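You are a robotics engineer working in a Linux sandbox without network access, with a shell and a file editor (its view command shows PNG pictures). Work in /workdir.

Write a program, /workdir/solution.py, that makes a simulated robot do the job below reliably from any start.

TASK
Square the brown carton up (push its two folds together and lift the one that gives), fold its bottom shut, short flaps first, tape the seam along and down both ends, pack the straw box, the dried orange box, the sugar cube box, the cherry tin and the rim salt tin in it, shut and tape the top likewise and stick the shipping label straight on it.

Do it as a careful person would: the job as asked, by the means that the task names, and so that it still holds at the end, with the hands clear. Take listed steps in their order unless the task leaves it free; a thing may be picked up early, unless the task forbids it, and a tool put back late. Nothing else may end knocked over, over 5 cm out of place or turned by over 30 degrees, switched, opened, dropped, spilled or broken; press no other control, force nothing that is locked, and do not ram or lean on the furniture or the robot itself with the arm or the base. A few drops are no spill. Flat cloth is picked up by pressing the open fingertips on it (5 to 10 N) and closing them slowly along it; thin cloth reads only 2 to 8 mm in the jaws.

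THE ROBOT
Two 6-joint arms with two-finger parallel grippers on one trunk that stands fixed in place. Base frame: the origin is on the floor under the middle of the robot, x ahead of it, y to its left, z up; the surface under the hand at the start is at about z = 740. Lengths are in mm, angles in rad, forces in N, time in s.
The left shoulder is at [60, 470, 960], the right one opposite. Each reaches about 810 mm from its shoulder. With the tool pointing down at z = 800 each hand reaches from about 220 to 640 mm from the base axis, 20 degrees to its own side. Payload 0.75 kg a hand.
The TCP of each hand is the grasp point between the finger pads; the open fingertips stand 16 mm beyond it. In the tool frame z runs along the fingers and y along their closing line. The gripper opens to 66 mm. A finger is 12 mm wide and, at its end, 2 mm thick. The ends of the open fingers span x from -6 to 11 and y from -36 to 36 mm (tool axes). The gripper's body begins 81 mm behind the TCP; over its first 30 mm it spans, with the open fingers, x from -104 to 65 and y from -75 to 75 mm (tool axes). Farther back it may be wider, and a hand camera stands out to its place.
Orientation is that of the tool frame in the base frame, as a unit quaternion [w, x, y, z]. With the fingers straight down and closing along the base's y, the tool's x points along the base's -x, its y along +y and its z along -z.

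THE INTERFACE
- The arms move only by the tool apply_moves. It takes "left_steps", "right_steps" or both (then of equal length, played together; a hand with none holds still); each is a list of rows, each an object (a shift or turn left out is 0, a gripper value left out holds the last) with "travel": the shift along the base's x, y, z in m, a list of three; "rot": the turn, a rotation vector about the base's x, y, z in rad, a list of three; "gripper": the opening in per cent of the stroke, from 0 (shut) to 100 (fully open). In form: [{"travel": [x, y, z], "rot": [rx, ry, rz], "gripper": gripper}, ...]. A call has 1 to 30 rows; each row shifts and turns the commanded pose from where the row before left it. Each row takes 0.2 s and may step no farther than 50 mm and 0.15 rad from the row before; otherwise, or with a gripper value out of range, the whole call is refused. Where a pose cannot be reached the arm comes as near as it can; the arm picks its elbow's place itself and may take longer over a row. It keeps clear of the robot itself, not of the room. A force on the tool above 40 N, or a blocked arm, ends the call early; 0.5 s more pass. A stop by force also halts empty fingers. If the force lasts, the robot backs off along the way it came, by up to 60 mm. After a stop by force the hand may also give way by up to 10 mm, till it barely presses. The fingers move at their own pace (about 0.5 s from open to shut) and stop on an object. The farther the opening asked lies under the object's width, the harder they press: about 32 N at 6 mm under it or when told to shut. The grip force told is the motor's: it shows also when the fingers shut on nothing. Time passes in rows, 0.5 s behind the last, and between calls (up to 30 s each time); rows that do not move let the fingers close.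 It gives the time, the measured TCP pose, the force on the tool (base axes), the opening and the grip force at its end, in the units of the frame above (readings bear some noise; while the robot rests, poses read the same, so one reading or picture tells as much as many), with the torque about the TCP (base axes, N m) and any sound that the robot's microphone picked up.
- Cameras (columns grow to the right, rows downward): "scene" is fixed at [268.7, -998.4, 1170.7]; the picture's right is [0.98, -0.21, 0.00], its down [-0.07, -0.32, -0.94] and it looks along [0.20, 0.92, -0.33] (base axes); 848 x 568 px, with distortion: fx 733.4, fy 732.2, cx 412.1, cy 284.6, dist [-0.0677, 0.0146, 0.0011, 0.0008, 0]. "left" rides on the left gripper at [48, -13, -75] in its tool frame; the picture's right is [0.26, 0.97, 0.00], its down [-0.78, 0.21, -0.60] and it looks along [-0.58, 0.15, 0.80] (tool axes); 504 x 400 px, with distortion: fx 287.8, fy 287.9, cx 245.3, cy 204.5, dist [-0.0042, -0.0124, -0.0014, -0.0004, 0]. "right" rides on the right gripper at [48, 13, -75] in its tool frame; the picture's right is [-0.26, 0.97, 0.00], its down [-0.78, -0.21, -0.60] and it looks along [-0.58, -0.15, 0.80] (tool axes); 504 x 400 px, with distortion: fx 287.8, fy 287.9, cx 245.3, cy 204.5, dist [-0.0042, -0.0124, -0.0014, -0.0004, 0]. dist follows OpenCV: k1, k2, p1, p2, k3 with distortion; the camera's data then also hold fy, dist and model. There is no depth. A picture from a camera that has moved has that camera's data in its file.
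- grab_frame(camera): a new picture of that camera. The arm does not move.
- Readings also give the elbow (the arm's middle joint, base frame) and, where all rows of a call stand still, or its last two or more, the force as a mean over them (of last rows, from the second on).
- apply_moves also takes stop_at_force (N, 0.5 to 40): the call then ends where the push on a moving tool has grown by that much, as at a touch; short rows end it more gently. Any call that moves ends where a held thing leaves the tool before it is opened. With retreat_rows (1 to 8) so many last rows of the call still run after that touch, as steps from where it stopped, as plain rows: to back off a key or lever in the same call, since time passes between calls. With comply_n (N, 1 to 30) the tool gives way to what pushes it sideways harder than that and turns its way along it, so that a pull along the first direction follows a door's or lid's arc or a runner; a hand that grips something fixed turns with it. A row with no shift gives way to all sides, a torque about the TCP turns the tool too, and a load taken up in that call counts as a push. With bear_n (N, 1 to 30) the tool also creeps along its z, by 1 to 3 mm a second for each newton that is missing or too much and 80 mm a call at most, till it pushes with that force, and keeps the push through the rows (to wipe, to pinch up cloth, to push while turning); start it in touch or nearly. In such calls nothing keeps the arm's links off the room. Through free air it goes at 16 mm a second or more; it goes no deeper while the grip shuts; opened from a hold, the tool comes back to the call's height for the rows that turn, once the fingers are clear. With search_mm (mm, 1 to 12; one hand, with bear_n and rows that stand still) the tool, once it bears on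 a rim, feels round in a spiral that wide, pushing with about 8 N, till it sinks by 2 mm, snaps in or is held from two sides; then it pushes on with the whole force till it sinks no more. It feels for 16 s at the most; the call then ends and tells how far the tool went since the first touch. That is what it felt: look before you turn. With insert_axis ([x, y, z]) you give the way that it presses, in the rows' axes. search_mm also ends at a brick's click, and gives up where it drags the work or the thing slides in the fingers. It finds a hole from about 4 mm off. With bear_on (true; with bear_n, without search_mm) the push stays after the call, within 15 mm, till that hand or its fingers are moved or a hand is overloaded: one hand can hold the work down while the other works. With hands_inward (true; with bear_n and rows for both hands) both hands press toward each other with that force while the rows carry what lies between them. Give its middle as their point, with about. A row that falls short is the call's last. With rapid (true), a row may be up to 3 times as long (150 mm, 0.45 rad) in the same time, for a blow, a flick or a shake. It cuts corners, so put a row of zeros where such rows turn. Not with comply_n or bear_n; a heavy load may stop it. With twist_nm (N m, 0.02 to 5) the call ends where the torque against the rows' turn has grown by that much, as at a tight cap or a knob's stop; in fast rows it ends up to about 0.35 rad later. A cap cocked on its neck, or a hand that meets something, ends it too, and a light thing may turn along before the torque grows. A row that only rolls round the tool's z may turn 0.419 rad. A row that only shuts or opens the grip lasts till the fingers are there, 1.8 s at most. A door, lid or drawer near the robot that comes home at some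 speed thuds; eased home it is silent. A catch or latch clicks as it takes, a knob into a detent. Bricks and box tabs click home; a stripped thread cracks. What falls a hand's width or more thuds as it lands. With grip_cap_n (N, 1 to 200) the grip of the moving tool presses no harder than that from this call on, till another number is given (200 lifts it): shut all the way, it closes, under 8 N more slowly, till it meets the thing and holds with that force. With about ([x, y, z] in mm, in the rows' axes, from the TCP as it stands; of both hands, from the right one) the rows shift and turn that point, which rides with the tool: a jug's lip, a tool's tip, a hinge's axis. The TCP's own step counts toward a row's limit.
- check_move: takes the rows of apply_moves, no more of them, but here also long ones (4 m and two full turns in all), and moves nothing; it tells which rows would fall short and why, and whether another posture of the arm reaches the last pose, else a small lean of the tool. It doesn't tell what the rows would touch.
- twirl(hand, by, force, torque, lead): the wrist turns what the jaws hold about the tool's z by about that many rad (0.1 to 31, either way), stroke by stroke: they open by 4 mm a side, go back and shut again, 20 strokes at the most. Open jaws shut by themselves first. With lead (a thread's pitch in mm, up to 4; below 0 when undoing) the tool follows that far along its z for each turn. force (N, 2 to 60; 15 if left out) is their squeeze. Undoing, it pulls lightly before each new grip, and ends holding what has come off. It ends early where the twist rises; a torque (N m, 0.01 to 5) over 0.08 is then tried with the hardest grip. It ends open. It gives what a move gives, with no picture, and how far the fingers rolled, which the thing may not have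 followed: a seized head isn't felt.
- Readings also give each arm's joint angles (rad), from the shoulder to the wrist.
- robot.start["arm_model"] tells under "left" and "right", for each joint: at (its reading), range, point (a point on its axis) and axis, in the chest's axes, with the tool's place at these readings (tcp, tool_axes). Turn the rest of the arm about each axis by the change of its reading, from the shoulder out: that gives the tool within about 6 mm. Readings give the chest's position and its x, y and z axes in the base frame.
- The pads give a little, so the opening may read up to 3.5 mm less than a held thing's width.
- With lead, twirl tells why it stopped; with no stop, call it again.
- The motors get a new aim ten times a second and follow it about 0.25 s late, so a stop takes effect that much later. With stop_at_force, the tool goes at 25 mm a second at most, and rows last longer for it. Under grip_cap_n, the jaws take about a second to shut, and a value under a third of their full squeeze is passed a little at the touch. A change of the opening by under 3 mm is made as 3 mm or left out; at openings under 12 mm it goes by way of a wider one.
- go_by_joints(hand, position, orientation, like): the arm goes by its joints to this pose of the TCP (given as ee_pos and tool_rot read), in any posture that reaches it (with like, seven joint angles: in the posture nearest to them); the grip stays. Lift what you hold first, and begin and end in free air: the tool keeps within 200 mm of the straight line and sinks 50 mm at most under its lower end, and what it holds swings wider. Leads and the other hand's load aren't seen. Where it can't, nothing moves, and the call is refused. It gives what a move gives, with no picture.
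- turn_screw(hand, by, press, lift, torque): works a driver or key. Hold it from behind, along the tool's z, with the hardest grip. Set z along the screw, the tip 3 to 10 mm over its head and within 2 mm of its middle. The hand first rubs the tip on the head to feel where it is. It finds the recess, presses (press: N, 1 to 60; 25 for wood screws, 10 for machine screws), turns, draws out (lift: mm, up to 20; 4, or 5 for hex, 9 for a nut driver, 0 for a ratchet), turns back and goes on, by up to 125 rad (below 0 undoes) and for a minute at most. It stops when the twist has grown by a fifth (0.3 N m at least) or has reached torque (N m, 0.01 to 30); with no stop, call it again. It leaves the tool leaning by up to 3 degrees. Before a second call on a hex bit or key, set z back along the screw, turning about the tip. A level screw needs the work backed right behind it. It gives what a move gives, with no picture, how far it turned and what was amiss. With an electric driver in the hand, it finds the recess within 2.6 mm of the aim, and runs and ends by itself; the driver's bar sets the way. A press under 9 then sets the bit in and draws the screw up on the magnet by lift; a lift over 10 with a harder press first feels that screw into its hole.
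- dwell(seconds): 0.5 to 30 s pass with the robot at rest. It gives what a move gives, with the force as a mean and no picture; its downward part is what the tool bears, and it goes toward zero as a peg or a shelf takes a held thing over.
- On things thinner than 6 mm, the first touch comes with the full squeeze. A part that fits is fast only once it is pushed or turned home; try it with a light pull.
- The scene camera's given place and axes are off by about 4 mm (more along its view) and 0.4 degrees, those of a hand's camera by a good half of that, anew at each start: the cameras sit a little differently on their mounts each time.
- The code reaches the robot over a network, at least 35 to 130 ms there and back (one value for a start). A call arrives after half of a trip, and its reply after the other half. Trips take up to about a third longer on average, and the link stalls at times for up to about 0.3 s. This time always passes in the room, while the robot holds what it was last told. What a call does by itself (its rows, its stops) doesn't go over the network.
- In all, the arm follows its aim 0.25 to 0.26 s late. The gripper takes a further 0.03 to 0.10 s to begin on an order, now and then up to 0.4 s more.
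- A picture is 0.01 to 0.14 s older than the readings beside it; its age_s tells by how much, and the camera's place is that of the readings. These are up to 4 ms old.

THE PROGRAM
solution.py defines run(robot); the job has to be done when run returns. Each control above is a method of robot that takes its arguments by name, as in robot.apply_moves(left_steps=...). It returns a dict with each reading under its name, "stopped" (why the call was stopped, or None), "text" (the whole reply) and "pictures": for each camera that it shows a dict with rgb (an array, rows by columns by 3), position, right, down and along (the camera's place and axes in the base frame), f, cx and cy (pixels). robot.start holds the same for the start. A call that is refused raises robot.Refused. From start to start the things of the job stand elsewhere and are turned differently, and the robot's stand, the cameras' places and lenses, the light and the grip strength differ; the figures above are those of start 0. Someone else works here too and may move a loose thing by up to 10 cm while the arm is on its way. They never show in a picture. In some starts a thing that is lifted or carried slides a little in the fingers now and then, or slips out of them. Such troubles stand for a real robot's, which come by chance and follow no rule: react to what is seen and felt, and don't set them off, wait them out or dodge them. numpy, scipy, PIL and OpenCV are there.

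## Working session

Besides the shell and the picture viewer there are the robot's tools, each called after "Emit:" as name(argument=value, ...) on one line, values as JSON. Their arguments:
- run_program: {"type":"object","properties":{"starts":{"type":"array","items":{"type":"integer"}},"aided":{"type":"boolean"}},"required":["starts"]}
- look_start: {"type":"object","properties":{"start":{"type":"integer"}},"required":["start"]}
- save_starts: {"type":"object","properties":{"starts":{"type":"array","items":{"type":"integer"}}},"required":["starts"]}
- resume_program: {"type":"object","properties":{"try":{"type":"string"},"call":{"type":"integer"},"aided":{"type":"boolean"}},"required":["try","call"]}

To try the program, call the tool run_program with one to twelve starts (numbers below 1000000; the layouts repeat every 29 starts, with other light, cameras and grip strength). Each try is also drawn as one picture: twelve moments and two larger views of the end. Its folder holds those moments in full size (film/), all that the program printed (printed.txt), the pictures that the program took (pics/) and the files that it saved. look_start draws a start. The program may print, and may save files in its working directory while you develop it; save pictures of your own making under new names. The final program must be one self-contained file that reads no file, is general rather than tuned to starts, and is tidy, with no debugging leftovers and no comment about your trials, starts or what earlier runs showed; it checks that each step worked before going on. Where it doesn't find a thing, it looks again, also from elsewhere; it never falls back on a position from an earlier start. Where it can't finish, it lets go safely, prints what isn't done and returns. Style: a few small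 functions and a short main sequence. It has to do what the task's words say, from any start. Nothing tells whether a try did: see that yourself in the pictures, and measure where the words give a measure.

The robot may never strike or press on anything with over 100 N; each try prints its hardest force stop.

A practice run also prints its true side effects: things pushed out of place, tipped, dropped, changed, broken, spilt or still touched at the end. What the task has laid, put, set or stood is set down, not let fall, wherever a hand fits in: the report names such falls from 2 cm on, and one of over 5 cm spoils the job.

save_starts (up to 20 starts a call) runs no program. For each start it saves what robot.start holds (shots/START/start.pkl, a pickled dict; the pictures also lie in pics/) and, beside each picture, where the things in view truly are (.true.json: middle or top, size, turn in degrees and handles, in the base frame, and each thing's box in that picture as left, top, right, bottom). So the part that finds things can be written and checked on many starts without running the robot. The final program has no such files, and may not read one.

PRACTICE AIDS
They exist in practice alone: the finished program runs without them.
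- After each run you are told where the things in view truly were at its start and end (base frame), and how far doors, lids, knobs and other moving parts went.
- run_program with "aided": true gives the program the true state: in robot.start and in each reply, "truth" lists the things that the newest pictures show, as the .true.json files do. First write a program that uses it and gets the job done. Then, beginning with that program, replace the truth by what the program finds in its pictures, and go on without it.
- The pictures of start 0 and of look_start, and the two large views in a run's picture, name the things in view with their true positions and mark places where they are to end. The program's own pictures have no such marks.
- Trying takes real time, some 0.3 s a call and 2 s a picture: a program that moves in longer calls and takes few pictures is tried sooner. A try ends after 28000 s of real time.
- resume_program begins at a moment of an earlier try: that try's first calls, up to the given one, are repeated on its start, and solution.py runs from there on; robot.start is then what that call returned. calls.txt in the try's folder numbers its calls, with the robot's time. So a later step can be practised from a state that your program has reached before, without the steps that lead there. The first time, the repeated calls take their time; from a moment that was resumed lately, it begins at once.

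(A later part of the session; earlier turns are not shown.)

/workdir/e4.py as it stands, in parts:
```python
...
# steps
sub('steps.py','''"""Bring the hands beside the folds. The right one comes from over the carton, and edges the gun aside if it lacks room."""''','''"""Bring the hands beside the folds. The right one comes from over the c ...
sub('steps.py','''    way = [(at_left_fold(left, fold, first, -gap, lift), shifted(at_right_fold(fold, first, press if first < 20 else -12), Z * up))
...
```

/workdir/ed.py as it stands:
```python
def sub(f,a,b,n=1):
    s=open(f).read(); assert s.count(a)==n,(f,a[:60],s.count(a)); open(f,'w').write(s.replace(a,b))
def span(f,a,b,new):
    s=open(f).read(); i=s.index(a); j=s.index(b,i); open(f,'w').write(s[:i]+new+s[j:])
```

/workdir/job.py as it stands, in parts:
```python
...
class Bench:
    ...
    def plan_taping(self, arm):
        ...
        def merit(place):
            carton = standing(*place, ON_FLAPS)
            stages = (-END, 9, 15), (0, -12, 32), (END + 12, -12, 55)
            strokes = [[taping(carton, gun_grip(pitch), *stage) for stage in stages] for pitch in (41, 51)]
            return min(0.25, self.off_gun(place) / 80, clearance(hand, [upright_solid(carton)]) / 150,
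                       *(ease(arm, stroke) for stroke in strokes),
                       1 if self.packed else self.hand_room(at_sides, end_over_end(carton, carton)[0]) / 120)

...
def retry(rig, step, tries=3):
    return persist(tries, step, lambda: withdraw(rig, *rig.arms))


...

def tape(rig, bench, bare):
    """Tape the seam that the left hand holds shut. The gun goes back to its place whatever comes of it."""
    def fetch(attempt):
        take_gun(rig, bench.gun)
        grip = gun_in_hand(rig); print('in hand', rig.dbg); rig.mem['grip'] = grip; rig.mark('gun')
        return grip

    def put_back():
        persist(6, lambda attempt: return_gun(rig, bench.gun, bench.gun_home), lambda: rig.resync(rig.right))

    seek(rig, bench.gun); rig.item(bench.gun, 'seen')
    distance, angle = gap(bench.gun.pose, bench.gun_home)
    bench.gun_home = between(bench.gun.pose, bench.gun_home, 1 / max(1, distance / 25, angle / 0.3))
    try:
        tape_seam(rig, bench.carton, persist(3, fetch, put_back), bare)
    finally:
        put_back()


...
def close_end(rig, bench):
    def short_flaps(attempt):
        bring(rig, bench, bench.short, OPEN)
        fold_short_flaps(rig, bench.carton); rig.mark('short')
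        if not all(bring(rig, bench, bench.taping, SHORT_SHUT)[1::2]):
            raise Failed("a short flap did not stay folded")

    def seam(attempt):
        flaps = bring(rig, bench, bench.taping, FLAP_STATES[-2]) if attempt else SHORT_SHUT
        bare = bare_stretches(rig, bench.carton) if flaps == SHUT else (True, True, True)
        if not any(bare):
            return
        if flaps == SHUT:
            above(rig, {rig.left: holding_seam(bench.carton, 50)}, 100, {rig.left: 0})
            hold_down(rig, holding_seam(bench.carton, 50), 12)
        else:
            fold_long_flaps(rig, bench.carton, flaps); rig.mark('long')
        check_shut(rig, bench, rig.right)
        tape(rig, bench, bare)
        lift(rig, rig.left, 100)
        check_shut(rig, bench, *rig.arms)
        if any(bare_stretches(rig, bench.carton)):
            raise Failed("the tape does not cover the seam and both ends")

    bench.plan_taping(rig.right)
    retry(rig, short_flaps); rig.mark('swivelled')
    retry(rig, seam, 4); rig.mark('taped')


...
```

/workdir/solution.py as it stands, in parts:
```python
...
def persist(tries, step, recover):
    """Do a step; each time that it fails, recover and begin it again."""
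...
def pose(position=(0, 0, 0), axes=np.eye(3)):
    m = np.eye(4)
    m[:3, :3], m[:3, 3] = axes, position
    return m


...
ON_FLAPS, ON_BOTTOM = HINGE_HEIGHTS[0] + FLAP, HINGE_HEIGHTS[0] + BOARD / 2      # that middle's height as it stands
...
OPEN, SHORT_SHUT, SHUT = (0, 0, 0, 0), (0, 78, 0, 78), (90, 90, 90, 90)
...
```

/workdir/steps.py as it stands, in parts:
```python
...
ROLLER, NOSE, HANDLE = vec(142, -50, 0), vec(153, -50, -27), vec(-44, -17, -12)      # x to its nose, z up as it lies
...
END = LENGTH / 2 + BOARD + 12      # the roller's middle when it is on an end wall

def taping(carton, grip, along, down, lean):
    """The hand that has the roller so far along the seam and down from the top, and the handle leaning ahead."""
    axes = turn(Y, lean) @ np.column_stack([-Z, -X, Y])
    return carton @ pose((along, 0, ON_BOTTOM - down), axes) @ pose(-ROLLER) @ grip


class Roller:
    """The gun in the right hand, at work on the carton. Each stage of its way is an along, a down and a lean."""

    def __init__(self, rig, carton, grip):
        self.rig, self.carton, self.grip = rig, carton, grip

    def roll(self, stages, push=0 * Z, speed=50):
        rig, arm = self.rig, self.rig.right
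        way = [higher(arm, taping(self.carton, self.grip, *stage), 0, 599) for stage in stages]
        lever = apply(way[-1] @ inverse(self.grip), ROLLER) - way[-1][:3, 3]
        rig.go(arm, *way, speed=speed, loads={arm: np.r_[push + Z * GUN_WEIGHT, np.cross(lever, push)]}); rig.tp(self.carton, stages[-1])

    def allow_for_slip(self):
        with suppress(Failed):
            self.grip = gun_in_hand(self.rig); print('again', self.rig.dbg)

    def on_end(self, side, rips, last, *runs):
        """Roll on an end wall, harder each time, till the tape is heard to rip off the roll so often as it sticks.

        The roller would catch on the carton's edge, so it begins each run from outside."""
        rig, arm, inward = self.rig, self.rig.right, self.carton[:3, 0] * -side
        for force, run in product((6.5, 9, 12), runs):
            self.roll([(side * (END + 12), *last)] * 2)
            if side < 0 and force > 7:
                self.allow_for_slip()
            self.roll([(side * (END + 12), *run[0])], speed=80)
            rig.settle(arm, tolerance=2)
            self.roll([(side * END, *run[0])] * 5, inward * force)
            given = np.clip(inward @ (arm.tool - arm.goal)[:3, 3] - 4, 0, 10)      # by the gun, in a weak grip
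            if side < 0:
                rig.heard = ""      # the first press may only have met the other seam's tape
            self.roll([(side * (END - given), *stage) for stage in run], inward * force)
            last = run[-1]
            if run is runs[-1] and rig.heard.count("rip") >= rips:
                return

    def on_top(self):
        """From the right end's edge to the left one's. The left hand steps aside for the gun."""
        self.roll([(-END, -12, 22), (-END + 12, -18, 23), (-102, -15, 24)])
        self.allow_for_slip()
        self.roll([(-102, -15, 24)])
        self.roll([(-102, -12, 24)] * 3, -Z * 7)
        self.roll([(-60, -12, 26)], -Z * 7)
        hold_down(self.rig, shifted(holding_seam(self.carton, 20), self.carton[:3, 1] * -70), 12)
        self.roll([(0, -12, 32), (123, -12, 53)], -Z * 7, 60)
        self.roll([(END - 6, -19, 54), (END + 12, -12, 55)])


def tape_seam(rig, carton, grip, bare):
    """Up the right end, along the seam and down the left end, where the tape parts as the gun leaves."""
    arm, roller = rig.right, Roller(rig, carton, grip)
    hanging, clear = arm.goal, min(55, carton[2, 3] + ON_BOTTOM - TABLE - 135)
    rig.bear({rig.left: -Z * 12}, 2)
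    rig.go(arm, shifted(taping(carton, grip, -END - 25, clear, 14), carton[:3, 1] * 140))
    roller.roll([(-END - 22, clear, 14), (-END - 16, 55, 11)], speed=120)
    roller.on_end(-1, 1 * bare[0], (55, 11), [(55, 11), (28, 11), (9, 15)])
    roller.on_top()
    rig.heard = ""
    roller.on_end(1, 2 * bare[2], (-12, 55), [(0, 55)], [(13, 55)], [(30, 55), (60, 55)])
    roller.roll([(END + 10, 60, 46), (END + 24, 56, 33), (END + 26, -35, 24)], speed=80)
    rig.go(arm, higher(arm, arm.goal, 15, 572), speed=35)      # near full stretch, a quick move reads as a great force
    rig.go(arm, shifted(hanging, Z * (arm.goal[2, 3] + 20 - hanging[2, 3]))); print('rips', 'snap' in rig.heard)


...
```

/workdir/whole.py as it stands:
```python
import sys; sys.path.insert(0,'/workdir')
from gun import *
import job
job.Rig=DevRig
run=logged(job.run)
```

View /workdir/v/m1.png

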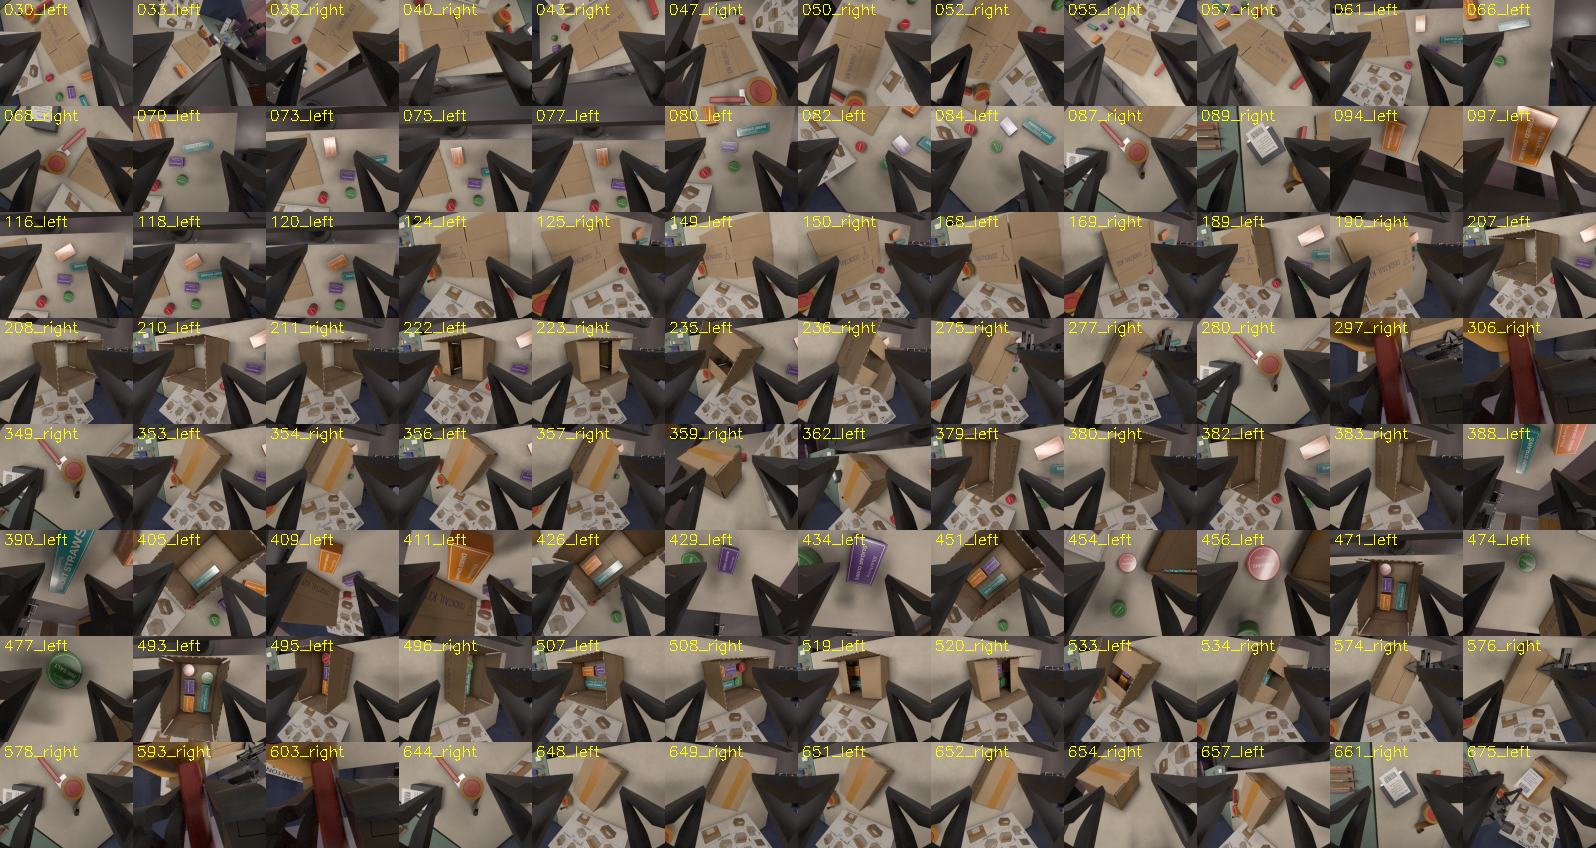

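View /workdir/v/m.png

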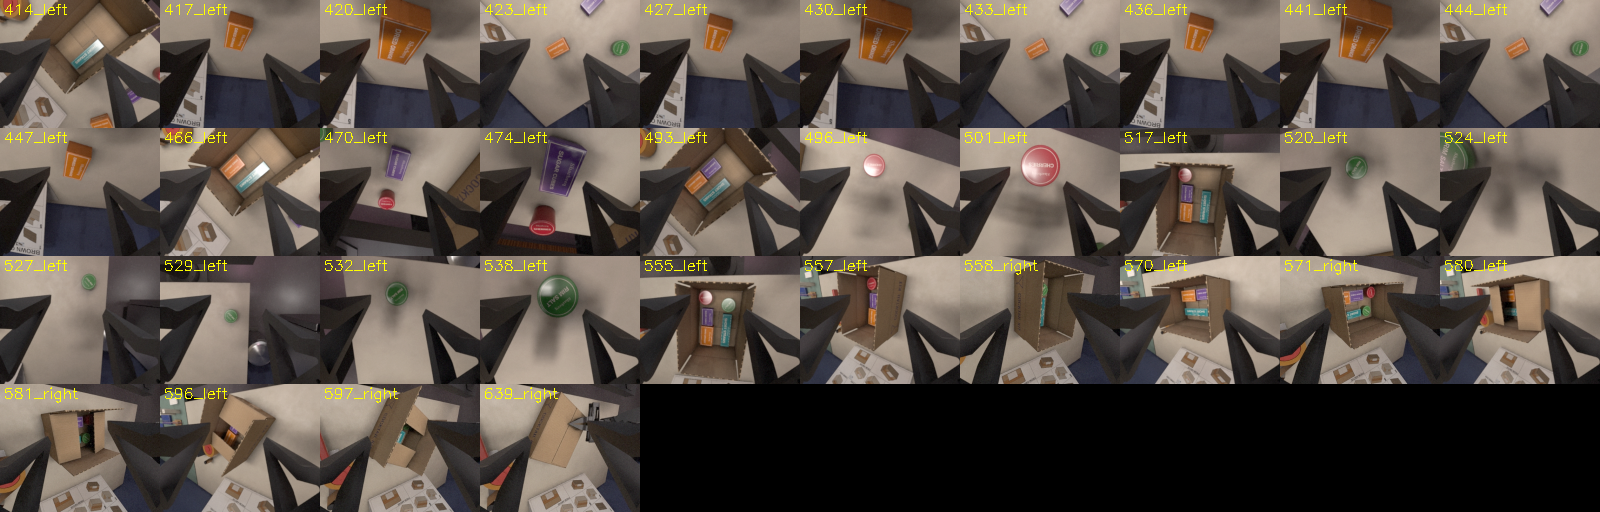

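```bash
cd /workdir && cat > e6.py <<'E'
from ed import *
sub('steps.py','''def taping(carton, grip, along, down, lean):''','''def taping(carton, grip, along, down, lean, across=0):''')
sub('steps.py','pose((along, 0, ON_BOTTOM - down), axes) @ pose(-ROLLER)','pose((along, across, ON_BOTTOM - down), axes) @ pose(-ROLLER)')
sub('steps.py','Each stage of its way is an along, a down and a lean."""','The stages of its way are as taping() takes them."""')
sub('steps.py','''            if side < 0 and force > 7:
''','''            if side < 0 and force > 7 and run is runs[0]:
''')
sub('steps.py','''            if side < 0:
                rig.heard = ""''','''            if side < 0 and run is runs[0]:
                rig.heard = ""''')
sub('steps.py','''        self.roll([(-END, -12, 22), (-END + 12, -18, 23), (-102, -15, 24)])
        self.allow_for_slip()
        self.roll([(-102, -15, 24)])
        self.roll([(-102, -12, 24)] * 3, -Z * 7)
''','''        self.roll([(-END, -12, 22), (-END + 12, -18, 23), (-108, -15, 24)])
        self.allow_for_slip()
        self.roll([(-108, -15, 24)])
        self.roll([(-108, -12, 24)] * 3, -Z * 7)
''')
sub('steps.py','''(55, 11), [(55, 11), (28, 11), (9, 15)])''','''(55, 11), [(55, 11, 4), (28, 11, 4), (13, 14, 4)], [(3, 16, 4)])''')
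sub('job.py','''def tape(rig, bench, bare):
    """Tape the seam that the left hand holds shut. The gun goes back to its place whatever comes of it."""''','''def tape(rig, bench, bare, aside):
    """Tape the seam that the left hand holds shut, aiming so far beside it. The gun goes back whatever comes of it."""''')
sub('job.py','tape_seam(rig, bench.carton, persist(3, fetch, put_back), bare)','tape_seam(rig, bench.carton @ pose(Y * aside), persist(3, fetch, put_back), bare)')
sub('job.py','        tape(rig, bench, bare)\n','        tape(rig, bench, bare, (0, 5, -6, 2, 8)[attempt] * (flaps == SHUT))\n')
sub('job.py','retry(rig, seam, 4)','retry(rig, seam, 5)')
sub('job.py','stages = (-END, 9, 15),','stages = (-END, 3, 16),')
E
python3 e6.py && sed -n '/^class Roller/,/^# ---.*packing/p' steps.py && cp whole.py solution.py && time OMP_NUM_THREADS=1 OPENBLAS_NUM_THREADS=1 python3 t15.py 0 9 17 26 8 14 | grep -v l-box
```

```text
class Roller:
    """The gun in the right hand, at work on the carton. The stages of its way are as taping() takes them."""

    def __init__(self, rig, carton, grip):
        self.rig, self.carton, self.grip = rig, carton, grip

    def roll(self, stages, push=0 * Z, speed=50):
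        rig, arm = self.rig, self.rig.right
        way = [higher(arm, taping(self.carton, self.grip, *stage), 0, 599) for stage in stages]
        lever = apply(way[-1] @ inverse(self.grip), ROLLER) - way[-1][:3, 3]
        rig.go(arm, *way, speed=speed, loads={arm: np.r_[push + Z * GUN_WEIGHT, np.cross(lever, push)]}); rig.tp(self.carton, stages[-1])

    def allow_for_slip(self):
        with suppress(Failed):
            self.grip = gun_in_hand(self.rig); print('again', self.rig.dbg)

    def on_end(self, side, rips, last, *runs):
        """Roll on an end wall, harder each time, till the tape is heard to rip off the roll so often as it sticks.

        The roller would catch on the carton's edge, so it begins each run from outside."""
        rig, arm, inward = self.rig, self.rig.right, self.carton[:3, 0] * -side
        for force, run in product((6.5, 9, 12), runs):
            self.roll([(side * (END + 12), *last)] * 2)
            if side < 0 and force > 7 and run is runs[0]:
                self.allow_for_slip()
            self.roll([(side * (END + 12), *run[0])], speed=80)
            rig.settle(arm, tolerance=2)
            self.roll([(side * END, *run[0])] * 5, inward * force)
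            given = np.clip(inward @ (arm.tool - arm.goal)[:3, 3] - 4, 0, 10)      # by the gun, in a weak grip
            if side < 0 and run is runs[0]:
                rig.heard = ""      # the first press may only have met the other seam's tape
            self.roll([(side * (END - given), *stage) for stage in run], inward * force)
            last = run[-1]
            if run is runs[-1] and rig.heard.count("rip") >= rips:
                return

    def on_top(self):
        """From the right end's edge to the left one's. The left hand steps aside for the gun."""
        self.roll([(-END, -12, 22), (-END + 12, -18, 23), (-108, -15, 24)])
        self.allow_for_slip()
        self.roll([(-108, -15, 24)])
        self.roll([(-108, -12, 24)] * 3, -Z * 7)
        self.roll([(-60, -12, 26)], -Z * 7)
        hold_down(self.rig, shifted(holding_seam(self.carton, 20), self.carton[:3, 1] * -70), 12)
        self.roll([(0, -12, 32), (123, -12, 53)], -Z * 7, 60)
        self.roll([(END - 6, -19, 54), (END + 12, -12, 55)])


def tape_seam(rig, carton, grip, bare):
    """Up the right end, along the seam and down the left end, where the tape parts as the gun leaves."""
    arm, roller = rig.right, Roller(rig, carton, grip)
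    hanging, clear = arm.goal, min(55, carton[2, 3] + ON_BOTTOM - TABLE - 135)
    rig.bear({rig.left: -Z * 12}, 2)
    rig.go(arm, shifted(taping(carton, grip, -END - 25, clear, 14), carton[:3, 1] * 140))
    roller.roll([(-END - 22, clear, 14), (-END - 16, 55, 11)], speed=120)
    roller.on_end(-1, 1 * bare[0], (55, 11), [(55, 11, 4), (28, 11, 4), (13, 14, 4)], [(3, 16, 4)])
    roller.on_top()
    rig.heard = ""
    roller.on_end(1, 2 * bare[2], (-12, 55), [(0, 55)], [(13, 55)], [(30, 55), (60, 55)])
    roller.roll([(END + 10, 60, 46), (END + 24, 56, 33), (END + 26, -35, 24)], speed=80)
    rig.go(arm, higher(arm, arm.goal, 15, 572), speed=35)      # near full stretch, a quick move reads as a great force
    rig.go(arm, shifted(hanging, Z * (arm.goal[2, 3] + 20 - hanging[2, 3]))); print('rips', 'snap' in rig.heard)


# ---------------------------------------------------------------- packing
   l-range/approach@che-left 0:6 
   l-range/pick_up@rim-gripped 0:6 
   l-reach/approach@che-left 26:5 
   l-cherry tin/overbend@85 14:5 
real	0m29.238s
user	0m50.015s
sys	0m0.182s
```

```bash
cd /workdir && ls && head -30 solution.py && cat t57.py | head -40
```

```text
__pycache__
cal1.py
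cal2.py
cal3.py
cal4.py
cal5.py
cal6.py
cal_006_start0.pkl
cal_006_start3.pkl
cols.py
comp.py
core.py
core_085.py
core_090.py
core_091.py
core_093.py
core_094.py
core_097.py
core_104.py
core_108.py
core_111.py
core_old.py
crop.py
dev.py
e1.py
e2.py
e3.py
e4.py
e5.py
e6.py
ed.py
ex.py
fake.py
fe.py
ff.py
final.py
final_111.py
fing.py
g1.py
g2.py
gun.py
guns.pkl
head.txt
job.py
job_085.py
job_090.py
job_091.py
job_093.py
job_094.py
job_097.py
job_104.py
job_108.py
job_111.py
l1.py
l2.py
l3.py
l4.py
l5.py
labs.pkl
lay.py
lay2.py
ld.py
ld2.py
lib.py
merge.py
mont.py
o1.py
p1.py
p2.py
p3.py
p4.py
p5.py
p6.py
pics
pr.sh
runs
s1.py
s2.py
see.py
see_085.py
see_090.py
see_091.py
see_093.py
see_094.py
see_097.py
see_104.py
see_108.py
see_111.py
see_old.py
sheet.py
shots
solution.py
sq2.py
start0
steps.py
steps_085.py
steps_088.py
steps_090.py
steps_091.py
steps_093.py
steps_094.py
steps_097.py
steps_104.py
steps_108.py
steps_111.py
steps_old.py
t1.py
t10.py
t11.py
t12.py
t13.py
t14.py
t15.py
t16.py
t17.py
t18.py
t19.py
t2.py
t20.py
t21.py
t22.py
t23.py
t24.py
t25.py
t26.py
t27.py
t28.py
t29.py
t3.py
t30.py
t31.py
t32.py
t33.py
t34.py
t35.py
t36.py
t37.py
t38.py
t39.py
t4.py
t40.py
t41.py
t42.py
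t43.py
t44.py
t45.py
t5.py
t50.py
t51.py
t52.py
t53.py
t54.py
t55.py
t56.py
t57.py
t6.py
t60.py
t61.py
t62.py
t63.py
t64.py
t7.py
t8.py
t9.py
tp.py
tr.sh
tt.py
tv.py
v
vis.py
vs.py
whole.py
import sys; sys.path.insert(0,'/workdir')
from gun import *
import job
job.Rig=DevRig
run=logged(job.run)
import re,glob,sys
for f in sorted(sum((glob.glob(f'runs/{r}_*/log.txt') for r in sys.argv[1:]),[])):
    out=None;heard='';k=0
    for l in open(f):
        if l.startswith('== mark gun'): out=f[9:-8][5:]+' '; k=0; on=True
        if out is None: continue
        m=re.search(r"heard: ([a-z, ]+)",l)
        if m: heard+=''.join(w[0].upper() for w in m[1].split(', '))
        m=re.match(r'#\d+ to \[(.*?)\] beta (\d+) roller (-?\d+) (-?\d+) across (-?\d+) psi (-?\d+) F (-?\d+) .*? e \[(.*?)\]',l)
        if m:
            key=tuple(map(int,m[1].split()[:2]))
            if on and key[0]==-136: out+=f"({m[3]} d{m[4]} x{m[5]} p{m[6]} F{m[7]} e{round(float(m[8].split()[0]))} {heard}) "
            if on and key==(-102,-12): out+=f"top {m[3]} {heard}"; on=False
            heard=''
        if l.startswith('  tape'):
            k+=1; v=[float(x) for x in re.findall(r'\[(.*?)\]',l)[0].split()]
            if k==1: out+=f" => seam0 {v[0]:.1f}"
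            if k==2: print(out, 'wall', v); out=None
```

```bash
cd /workdir && cat job.py
```

```text
from steps import *


# ---------------------------------------------------------------- sharing out the table

class Bench:
    """The things on the table, and the places where the carton has its short flaps folded, is taped and is packed."""

    def __init__(self, rig):
        park(rig, *rig.arms)
        self.flat, views = persist(3, lambda attempt: survey(rig), lambda: park(rig, *rig.arms))
        self.items, self.gun, self.label = all_items(), tape_gun(), shipping_label(self.flat)
        views += [look_at(rig, arm, *at) for arm, at in ((rig.left, (450, 380)), (rig.right, (500, -430)))]
        for thing in (*self.items, self.gun, self.label):
            if not thing.find(views[-2:]):
                thing.find(views)
            seek(rig, thing); rig.item(thing, 'seen')
        self.gun_home = self.gun.pose
        self.plan(rig)

    def plan(self, rig):
        corners = [apply(self.flat, block(0 * Z, (274, 410, 0)))] + [apply(item.pose, item.parts[0]) for item in self.items]
        self.sure = cv2.convexHull(np.vstack(corners)[:, :2].astype(np.float32))
        self.packed, self.carton = [], None
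        x = np.clip(410, self.flat[0, 3] - 60, self.flat[0, 3] + 40)
        self.short = max(((x, y, 3) for y in (-30, -10, 10)), key=lambda place: min(
            20, self.off_gun(place), self.hand_room(at_ends, stood(standing(*place, ON_FLAPS)))))
        self.plan_taping(rig.right)

        def bother(place):
            landing = end_over_end(standing(*self.taping, ON_FLAPS), standing(*place, ON_BOTTOM))[-1]
            return (-min(15, self.hand_room(at_sides, landing), 100 * ease(rig.right, [at_sides(landing)[1]])),
                    sum(self.hinders(rig.left, item, item.pose, place) for item in self.items))

        self.packing = min(((x + more, 470 - np.sqrt(reach ** 2 - (x + more - 60) ** 2), heading)
                            for reach in (565, 540) for more in (0, -20, 20, 40) for heading in (85, 75, 100)), key=bother)

    def off_gun(self, place):
        return clearance(apply(standing(*place, 30), lattice((-124, -89, 0), (124, 89, 0), 15)), self.gun.solids())

    def hand_room(self, hands, carton):
        """How far the right hand stays from the gun while it takes hold of the carton or lets it go."""
        return clearance(np.vstack([hand_at(hands(carton, gap)[1], STROKE) for gap in (0, 25)]), self.gun.solids())

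    def plan_taping(self, arm):
        """The hand has to get to the gun beside the carton, with it to both ends of the seam, then to the empty carton."""
        hand = np.vstack([hand_at(tool, 46) for tool in tipping(arm, self.gun.pose)])

        def merit(place):
            carton = standing(*place, ON_FLAPS)
            stages = (-END, 3, 16), (0, -12, 32), (END + 12, -12, 55)
            strokes = [[taping(carton, gun_grip(pitch), *stage) for stage in stages] for pitch in (41, 51)]
            return min(0.25, self.off_gun(place) / 80, clearance(hand, [upright_solid(carton)]) / 150,
                       *(ease(arm, stroke) for stroke in strokes),
                       1 if self.packed else self.hand_room(at_sides, end_over_end(carton, carton)[0]) / 120)

        self.taping = max(product(self.short[0] - vec(0, 20, 35), range(-70, 21, 10), (60, 63, 66, 69)), key=merit); print('taping', self.taping, merit(self.taping))

    def solids(self, item, carton, gone=()):
        """The table, and all else that a hand has to keep clear of while it takes this item."""
        others = [thing for thing in (*self.items, self.gun) if thing not in (item, *gone, *self.packed)]
        return [(pose((500, 0, TABLE - 56)), (900, 2000, 100)), PLATFORM, carton,
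                *(solid for thing in others for solid in thing.solids())]

    def passage(self, packing):
        """The room that the carton takes on its way."""
        stops = [standing(*place, 0) for place in (self.short, self.taping, packing, self.short)]
        passage = [upright_solid(between(a, b, t)) for a, b in zip(stops, stops[1:]) for t in (0, 0.33, 0.67)]
        return passage + [(self.flat @ pose(Y * 230), (50, 50, 100))] * (self.carton is None)

    def hinders(self, arm, item, at, packing):
        """True if an item there is in the carton's way, or cannot be packed from there."""
        solids = self.solids(item, upright_solid(standing(*packing, 0)), self.items[:self.items.index(item)])
        return (clearance(item.rim(at), self.passage(packing)) < 8
                or best_grip(arm, item, at, packing_grips(item), solids)[0] < 0.08)


def packing_grips(item):
    return [pose(axes=turn(Z, yaw)) @ item_grip(item, item.slot[2]) for yaw in yaws(item)]


def any_grips(item):
    """Grips from the plainest to the farthest reaching: askew or tilted, as far as the open fingers still clear the item."""
    def breadth(askew, tilt):
        return item.size[1] + 0.45 * abs(askew) + 0.5 * abs(tilt)

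    end = item.size[0] / 2 - 18
    places = [(0, 0)] + [(along, askew) for askew in (0, 14, -14, 28, -28) for along in (end, -end) if not item.round]
    kinds = sorted(((*place, tilt) for place in places for tilt in (0, 18, -18)), key=lambda kind: breadth(*kind[1:]))
    return [pose(X * along, turn(Z, yaw + askew)) @ item_grip(item, pitch, tilt)
            for along, askew, tilt in kinds if breadth(askew, tilt) < STROKE + 2
            for pitch in (0, 20, -20, 35, -35, 50, -50) for yaw in yaws(item)]


def best_grip(arm, item, at, grips, solids, ample=0.18):
    """The first grip that leaves ample room, or else the roomiest, and that room: below 0 there is none."""
    best = -2, None
    for grip in grips:
        way = lifting(arm, at @ grip)
        room = ease(arm, way)
        if room > best[0]:
            best = max(best, (min(room, clearance(swept(arm, item, way), solids) / 40), grip), key=lambda option: option[0])
        if best[0] > ample:
            break
    return best


def free_spot(arm, bench, item, grip, obstacle):
    """Where the table is sure to be, the item is no longer in the way, and the hand can set it down."""
    solids = bench.solids(item, (obstacle[0], np.add(obstacle[1], (20, 20, 0))))
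    spots = sorted(((x, y) for x in range(240, 660, 20) for y in range(100, 600, 20)
                    if cv2.pointPolygonTest(bench.sure, (x, y), True) > item.size[1] / 4),
                   key=lambda spot: np.hypot(spot[0] - bench.flat[0, 3], spot[1] - 300))
    for margin in (25, 12):
        for at in (on_table(*spot, heading) for spot in spots for heading in range(0, 360, 30)):
            if (clearance(item.rim(at), solids[1:]) > margin and best_grip(arm, item, at, [grip], solids)[0] > 0.1
                    and not bench.hinders(arm, item, at, bench.packing)):
                return at
    raise Failed(f"there is no room for the {item.name}")


# ---------------------------------------------------------------- moving the items

def withdraw(rig, *arms):
    """Let go, lift the hands straight off and park them."""
    for arm in arms:
        rig.resync(arm)
        with suppress(Failed):
            rig.grip(arm, min(STROKE, rig.width(arm) + 14), grip_cap_n=200)
            rig.go(arm, *(higher(arm, arm.goal, max(0, 1010 - arm.goal[2, 3]) * share) for share in (0.3, 1)))
    park(rig, *arms)


def approach(rig, arm, item, choose):
    """Bring the open fingers close to the item, which may be moved meanwhile. Returns the grip that choose() finds."""
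    for attempt in range(6):
        grip, expected = choose(), item.pose
        way = lifting(arm, item.pose @ grip)
        above(rig, {arm: way[-1]}, 0, {arm: STROKE})
        rig.go(arm, easiest(arm, [[way[0] @ pose(X * by)] for by in (30, 15, 0)], 0.05)[0], speed=180)
        view = rig.look(arm)
        found = item.find([view], item.tumbled); rig.item(item, 'seen')
        if found and within(expected, item.pose, 12, 0.2):
            item.pose = pose(item.pose[:3, 3], expected[:3, :3])      # the heading shows better from above
        else:
            rig.go(arm, way[-1], speed=180)
            seek(rig, item, not found)
            if not within(expected, item.pose, 6, 0.1):
                continue
            above(rig, {arm: way[-1]}, 0, {arm: STROKE})
        way = lifting(arm, item.pose @ grip)
        rig.go(arm, way[0], way[1], grip=STROKE if grip[1, 1] ** 2 < 0.95 and not item.round else opening(item))
        rig.settle(arm)
        if attempt > 2 or stayed(item, view, rig.look(arm)):
            return grip
        print(f"Trying again, as the {item.name} seems to have been moved."); rig.item(item, 'moved')
        rig.go(arm, way[0], way[-1], speed=180)
        seek(rig, item)
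    raise Failed(f"the {item.name} is not seen clearly")


def pick_up(rig, arm, item, choose):
    """Take the item, and return the grip on it."""
    grip = approach(rig, arm, item, choose)
    way = lifting(arm, item.pose @ grip)
    rig.go(arm, way[2], speed=60)
    rig.settle(arm, tolerance=2.5)
    rig.grip(arm, 0, grip_cap_n=12); rig.item(item, 'gripped', arm, grip)
    if not holds(rig, arm, item):
        raise Failed(f"the fingers missed the {item.name}")
    rig.go(arm, shifted(way[2], Z * 10), speed=50)
    rig.go(arm, *way[3:], grip_cap_n=200); rig.item(item, 'lifted', arm, grip)
    if not holds(rig, arm, item):
        raise Failed(f"the {item.name} slipped from the fingers")
    return grip


def holds(rig, arm, item):
    return abs(rig.width(arm) - item.size[1] - 2) < 9


def set_down(rig, arm, way):
    """Follow the way to its end, or till the item meets the ground a little sooner, let go there and come back."""
    above(rig, {arm: way[0]}, 0)
    rig.go(arm, way[1])
    rig.settle(arm, tolerance=2)
    rig.go(arm, *way[2:-1], speed=90)
    rig.settle(arm); rig.item(rig.mem['item'], 'over', arm)
    with suppress(Failed):
        rig.go(arm, way[-1], speed=50); rig.item(rig.mem['item'], 'down', arm)
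    rig.grip(arm, rig.width(arm) + 14)
    rig.go(arm, *way[-2::-1]); rig.item(rig.mem['item'], 'left', arm)


def carry(rig, arm, item, choose, way_for):
    """Pick the item up and set it down by the way that suits its grip. If that fails, it goes back where it was."""
    grip = pick_up(rig, arm, item, choose); rig.mem['item'] = item
    try:
        set_down(rig, arm, way_for(grip))
    except Failed:
        if holds(rig, arm, item):
            rig.go(arm, higher(arm, arm.goal, max(0, 990 - arm.goal[2, 3])))
            set_down(rig, arm, lowering(arm, item.pose @ grip))
        raise


def lowering(arm, tool):
    way = lifting(arm, shifted(tool, Z))
    return [way[-1], *way[:3]]


def move_item(rig, bench, arm, item, obstacle, spot):
    def choose():
        room, grip = best_grip(arm, item, item.pose, any_grips(item), bench.solids(item, obstacle))
        if room < 0.02:
            raise Failed(f"the {item.name} is out of reach")
        return grip

    def way_for(grip):
        targets.append(spot(grip))
        return lowering(arm, targets[0] @ grip)

    targets = []
    carry(rig, arm, item, choose, way_for)
    item.pose, item.floor = targets[0], targets[0][2, 3] - TABLE
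    seek(rig, item)


def recover_item(rig, item):
    withdraw(rig, *rig.arms)
    seek(rig, item, True); rig.item(item, 'seen'); print(item.size)


def clear_away(rig, bench, item, obstacle):
    """Move an item that hinders. What the left hand cannot reach, the right one passes it by way of the flat carton."""
    left, right = rig.arms

    def on_carton(grip):
        return max((on_table(bench.flat[0, 3], 0, heading, 11) for heading in range(0, 360, 30)), key=lambda at: min(
            ease(right, lifting(right, at @ grip)), best_grip(left, item, at, any_grips(item), [])[0]))

    if bench.carton is None and item.pose[1, 3] < 60:
        if best_grip(left, item, item.pose, any_grips(item), bench.solids(item, obstacle))[0] < 0.08:
            move_item(rig, bench, right, item, obstacle, on_carton)
            park(rig, right)
    move_item(rig, bench, left, item, obstacle, lambda grip: free_spot(left, bench, item, grip, obstacle))


def pack(rig, bench, item):
    arm, walls = rig.left, upright_solid(bench.carton)

    def choose():
        for _ in range(3):
            room, grip = best_grip(arm, item, item.pose, packing_grips(item), bench.solids(item, walls), 0.4)
            if room > 0.03:
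                return grip
            clear_away(rig, bench, item, walls)
        raise Failed(f"the {item.name} cannot be taken from where it lies")

    carry(rig, arm, item, choose, lambda grip: stowing(arm, bench.carton, item))


# ---------------------------------------------------------------- the job

def retry(rig, step, tries=3):
    return persist(tries, step, lambda: withdraw(rig, *rig.arms))


def make_room(rig, bench):
    def clear(item):
        if bench.hinders(rig.left, item, item.pose, bench.packing):
            clear_away(rig, bench, item, (bench.flat, (274, 410, 20)))
            if clearance(item.rim(item.pose), bench.passage(bench.packing)) < 0:
                raise Failed(f"the {item.name} is still in the way")

    for item in bench.items:
        persist(5, lambda attempt: clear(item), lambda: recover_item(rig, item))
    park(rig, *rig.arms); rig.mark('cleared')


def erect(rig, bench):
    def find(*squares):
        bench.carton, square, _ = locate(rig, bench.carton, squares=squares); rig.where(bench.carton, square)
        return square

    def square(attempt):
        angle = find(2, 40, 65, 92)
        for _ in range(3):
            if angle < 80:
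                bench.carton = open_further(rig, bench.carton, angle if angle > 12 else 2, attempt, bench.gun)
                angle = find(42, 65, 2) if angle < 20 else find(92, 65, 40)
        if angle < 80:
            raise Failed("the carton did not stay square")

    def stand(attempt):
        if attempt:
            square(attempt)
        if clearance(hand_at(at_ends(bench.carton, 22)[1], STROKE), bench.label.solids()) < 25:
            nudge(rig, bench.carton, 70)
            bench.carton = bench.carton @ pose(X * 70)
            find(92)
        goal = standing(*bench.short, ON_FLAPS)
        stand_up(rig, bench.carton, goal)
        bench.carton = locate(rig, goal)[0]; rig.where(bench.carton)

    bench.carton = bench.flat @ pose(Y * (LENGTH + WIDTH) / 2) @ lying(2)
    retry(rig, square, 8); rig.mark('square')
    retry(rig, stand); rig.mark('stood')


def bring(rig, bench, place, upper):
    """Find the standing carton and slide it to this place. Returns the state of its upper flaps."""
    goal = standing(*place, bench.carton[2, 3] - TABLE)
    for _ in range(4):
        bench.carton, _, upper = locate(rig, bench.carton, upper); rig.where(bench.carton, _, upper)
        if within(bench.carton, goal, 15, 0.1) or any(upper[::2]):
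            return upper
        swivel(rig, bench.carton, goal)
        bench.carton = goal
    raise Failed("the carton could not be slid into place")


def return_gun(rig, gun, home):
    """Lay the gun down at its home. If it has slipped from the hand elsewhere, take it up again for that."""
    def astray():
        seek(rig, gun); rig.item(gun, 'seen')
        return not within(gun.pose, home, 28, 0.42)

    if not has_gun(rig):
        withdraw(rig, rig.right)
        if not astray():
            return
        take_gun(rig, gun)
    put_gun_back(rig, home)
    gun.pose = home
    if astray():
        raise Failed("the tape gun is not back in its place")


def tape(rig, bench, bare, aside):
    """Tape the seam that the left hand holds shut, aiming so far beside it. The gun goes back whatever comes of it."""
    def fetch(attempt):
        take_gun(rig, bench.gun)
        grip = gun_in_hand(rig); print('in hand', rig.dbg); rig.mem['grip'] = grip; rig.mark('gun')
        return grip

    def put_back():
        persist(6, lambda attempt: return_gun(rig, bench.gun, bench.gun_home), lambda: rig.resync(rig.right))

    seek(rig, bench.gun); rig.item(bench.gun, 'seen')
    distance, angle = gap(bench.gun.pose, bench.gun_home)
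    bench.gun_home = between(bench.gun.pose, bench.gun_home, 1 / max(1, distance / 25, angle / 0.3))
    try:
        tape_seam(rig, bench.carton @ pose(Y * aside), persist(3, fetch, put_back), bare)
    finally:
        put_back()


def check_shut(rig, bench, *lookers):
    bench.carton, _, flaps = locate(rig, bench.carton, SHUT, lookers); rig.where(bench.carton, _, flaps)
    if flaps != SHUT:
        raise Failed("a long flap did not stay shut")


def close_end(rig, bench):
    def short_flaps(attempt):
        bring(rig, bench, bench.short, OPEN)
        fold_short_flaps(rig, bench.carton); rig.mark('short')
        if not all(bring(rig, bench, bench.taping, SHORT_SHUT)[1::2]):
            raise Failed("a short flap did not stay folded")

    def seam(attempt):
        flaps = bring(rig, bench, bench.taping, FLAP_STATES[-2]) if attempt else SHORT_SHUT
        bare = bare_stretches(rig, bench.carton) if flaps == SHUT else (True, True, True)
        if not any(bare):
            return
        if flaps == SHUT:
            above(rig, {rig.left: holding_seam(bench.carton, 50)}, 100, {rig.left: 0})
            hold_down(rig, holding_seam(bench.carton, 50), 12)
        else:
            fold_long_flaps(rig, bench.carton, flaps); rig.mark('long')
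        check_shut(rig, bench, rig.right)
        tape(rig, bench, bare, (0, 5, -6, 2, 8)[attempt] * (flaps == SHUT))
        lift(rig, rig.left, 100)
        check_shut(rig, bench, *rig.arms)
        if any(bare_stretches(rig, bench.carton)):
            raise Failed("the tape does not cover the seam and both ends")

    bench.plan_taping(rig.right)
    retry(rig, short_flaps); rig.mark('swivelled')
    retry(rig, seam, 5); rig.mark('taped')


def turn_upright(rig, bench):
    def turn_over(attempt):
        if attempt:
            bench.carton = locate(rig, bench.carton, SHUT)[0]
        goal = standing(*bench.packing, ON_BOTTOM)
        roll_over(rig, at_sides, end_over_end(bench.carton, goal), Y); rig.mark('flipped')
        bench.carton = locate(rig, goal)[0]

    retry(rig, turn_over)
    retry(rig, lambda attempt: bring(rig, bench, bench.packing, OPEN))
    park(rig, rig.right); rig.mark('upright')


def fill(rig, bench):
    def stow(item, attempt):
        if attempt:
            bring(rig, bench, bench.packing, OPEN)
            park(rig, rig.right)
            if shows_inside(rig, bench.carton, item):
                return
            seek(rig, item, True); rig.item(item, 'seen'); print(item.size)
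        pack(rig, bench, item)
        if not shows_inside(rig, bench.carton, item):
            raise Failed(f"the {item.name} is not in the carton")

    for item in bench.items:
        retry(rig, lambda attempt: stow(item, attempt), 5)
        bench.packed.append(item)
    rig.mark('filled')


def label_merit(rig, bench, askew, pitch, along):
    """How much reach and room the hands have if the label is taken so, and laid so far along the carton."""
    left, right = rig.arms
    spot, closed = label_spot(bench.carton, along), (bench.carton, (LENGTH + 2 * BOARD, WIDTH + 2 * BOARD, 2 * ON_BOTTOM))
    taking, leaving = peeling(right, bench.label.pose, askew, pitch), laying(right, spot, label_grip(askew, STEEP))
    hand = np.vstack([hand_at(tool, 28) for tool in taking])
    return min(0.22, ease(right, taking), ease(right, leaving), ease(left, [dabbing(spot, -44)]),
               clearance(apply(leaving[-4], HAND_BODY), [closed]) / 50,
               clearance(hand, bench.gun.solids()) / 90, (clearance(hand, [PLATFORM]) + 6) / 50)


def stick_label(rig, bench):
    def take(attempt):
        seek(rig, bench.label); rig.item(bench.label, 'seen')
        choices = [(*slant, along) for slant in slants for along in (25, 10, 45)]
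        askew, pitch, along = max(choices, key=lambda choice: label_merit(rig, bench, *choice)); print('askew', askew, pitch, along)
        slants.remove((askew, pitch))
        peel_label(rig, peeling(arm, bench.label.pose, askew, pitch))
        grip = label_grip(askew, STEEP)
        hover = laying(arm, label_spot(bench.carton, along), grip)[0]
        above(rig, {arm: hover}, 100)
        rig.go(arm, hover); rig.lab('hover')
        return along, inverse(label_at(rig, arm.tool @ inverse(grip), PINCH, DROOP)) @ arm.tool

    arm, slants = rig.right, list(product((-15, -30, -8, -22, 0, -45), (20, 30)))
    park(rig, rig.left)
    along, grip = retry(rig, take)
    lay_label(rig, label_spot(bench.carton, along), grip)
    spot = label_spot(locate(rig, bench.carton, SHUT)[0], along)
    askew = gap(label_at(rig, spot, 0 * Z, 0), spot)[1]; print('label off by', np.degrees(askew)); rig.lab('end'); rig.angles()
    if askew > 0.14:
        raise Failed("the shipping label lies askew")


JOB = [("clearing the carton's way", make_room),
       ("squaring the carton up", erect),
       ("shutting and taping the bottom", close_end),
       ("turning the carton upright", turn_upright),
       ("packing the five things", fill),
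       ("shutting and taping the top", close_end),
       ("sticking the label on", stick_label)]


def run(robot):
    rig, to_do = Rig(robot), list(JOB)
    try:
        bench = Bench(rig); rig.mem['bench'] = bench; rig.mark('bench')
        while to_do:
            to_do[0][1](rig, bench)
            to_do.pop(0)
        print("The carton is packed, taped and labelled.")
    except Failed as trouble:
        print(f"Stopped, as {trouble}. Not done: {'; '.join(name for name, _ in to_do)}."); rig.snap()
    with suppress(Failed):
        withdraw(rig, *rig.arms)
```

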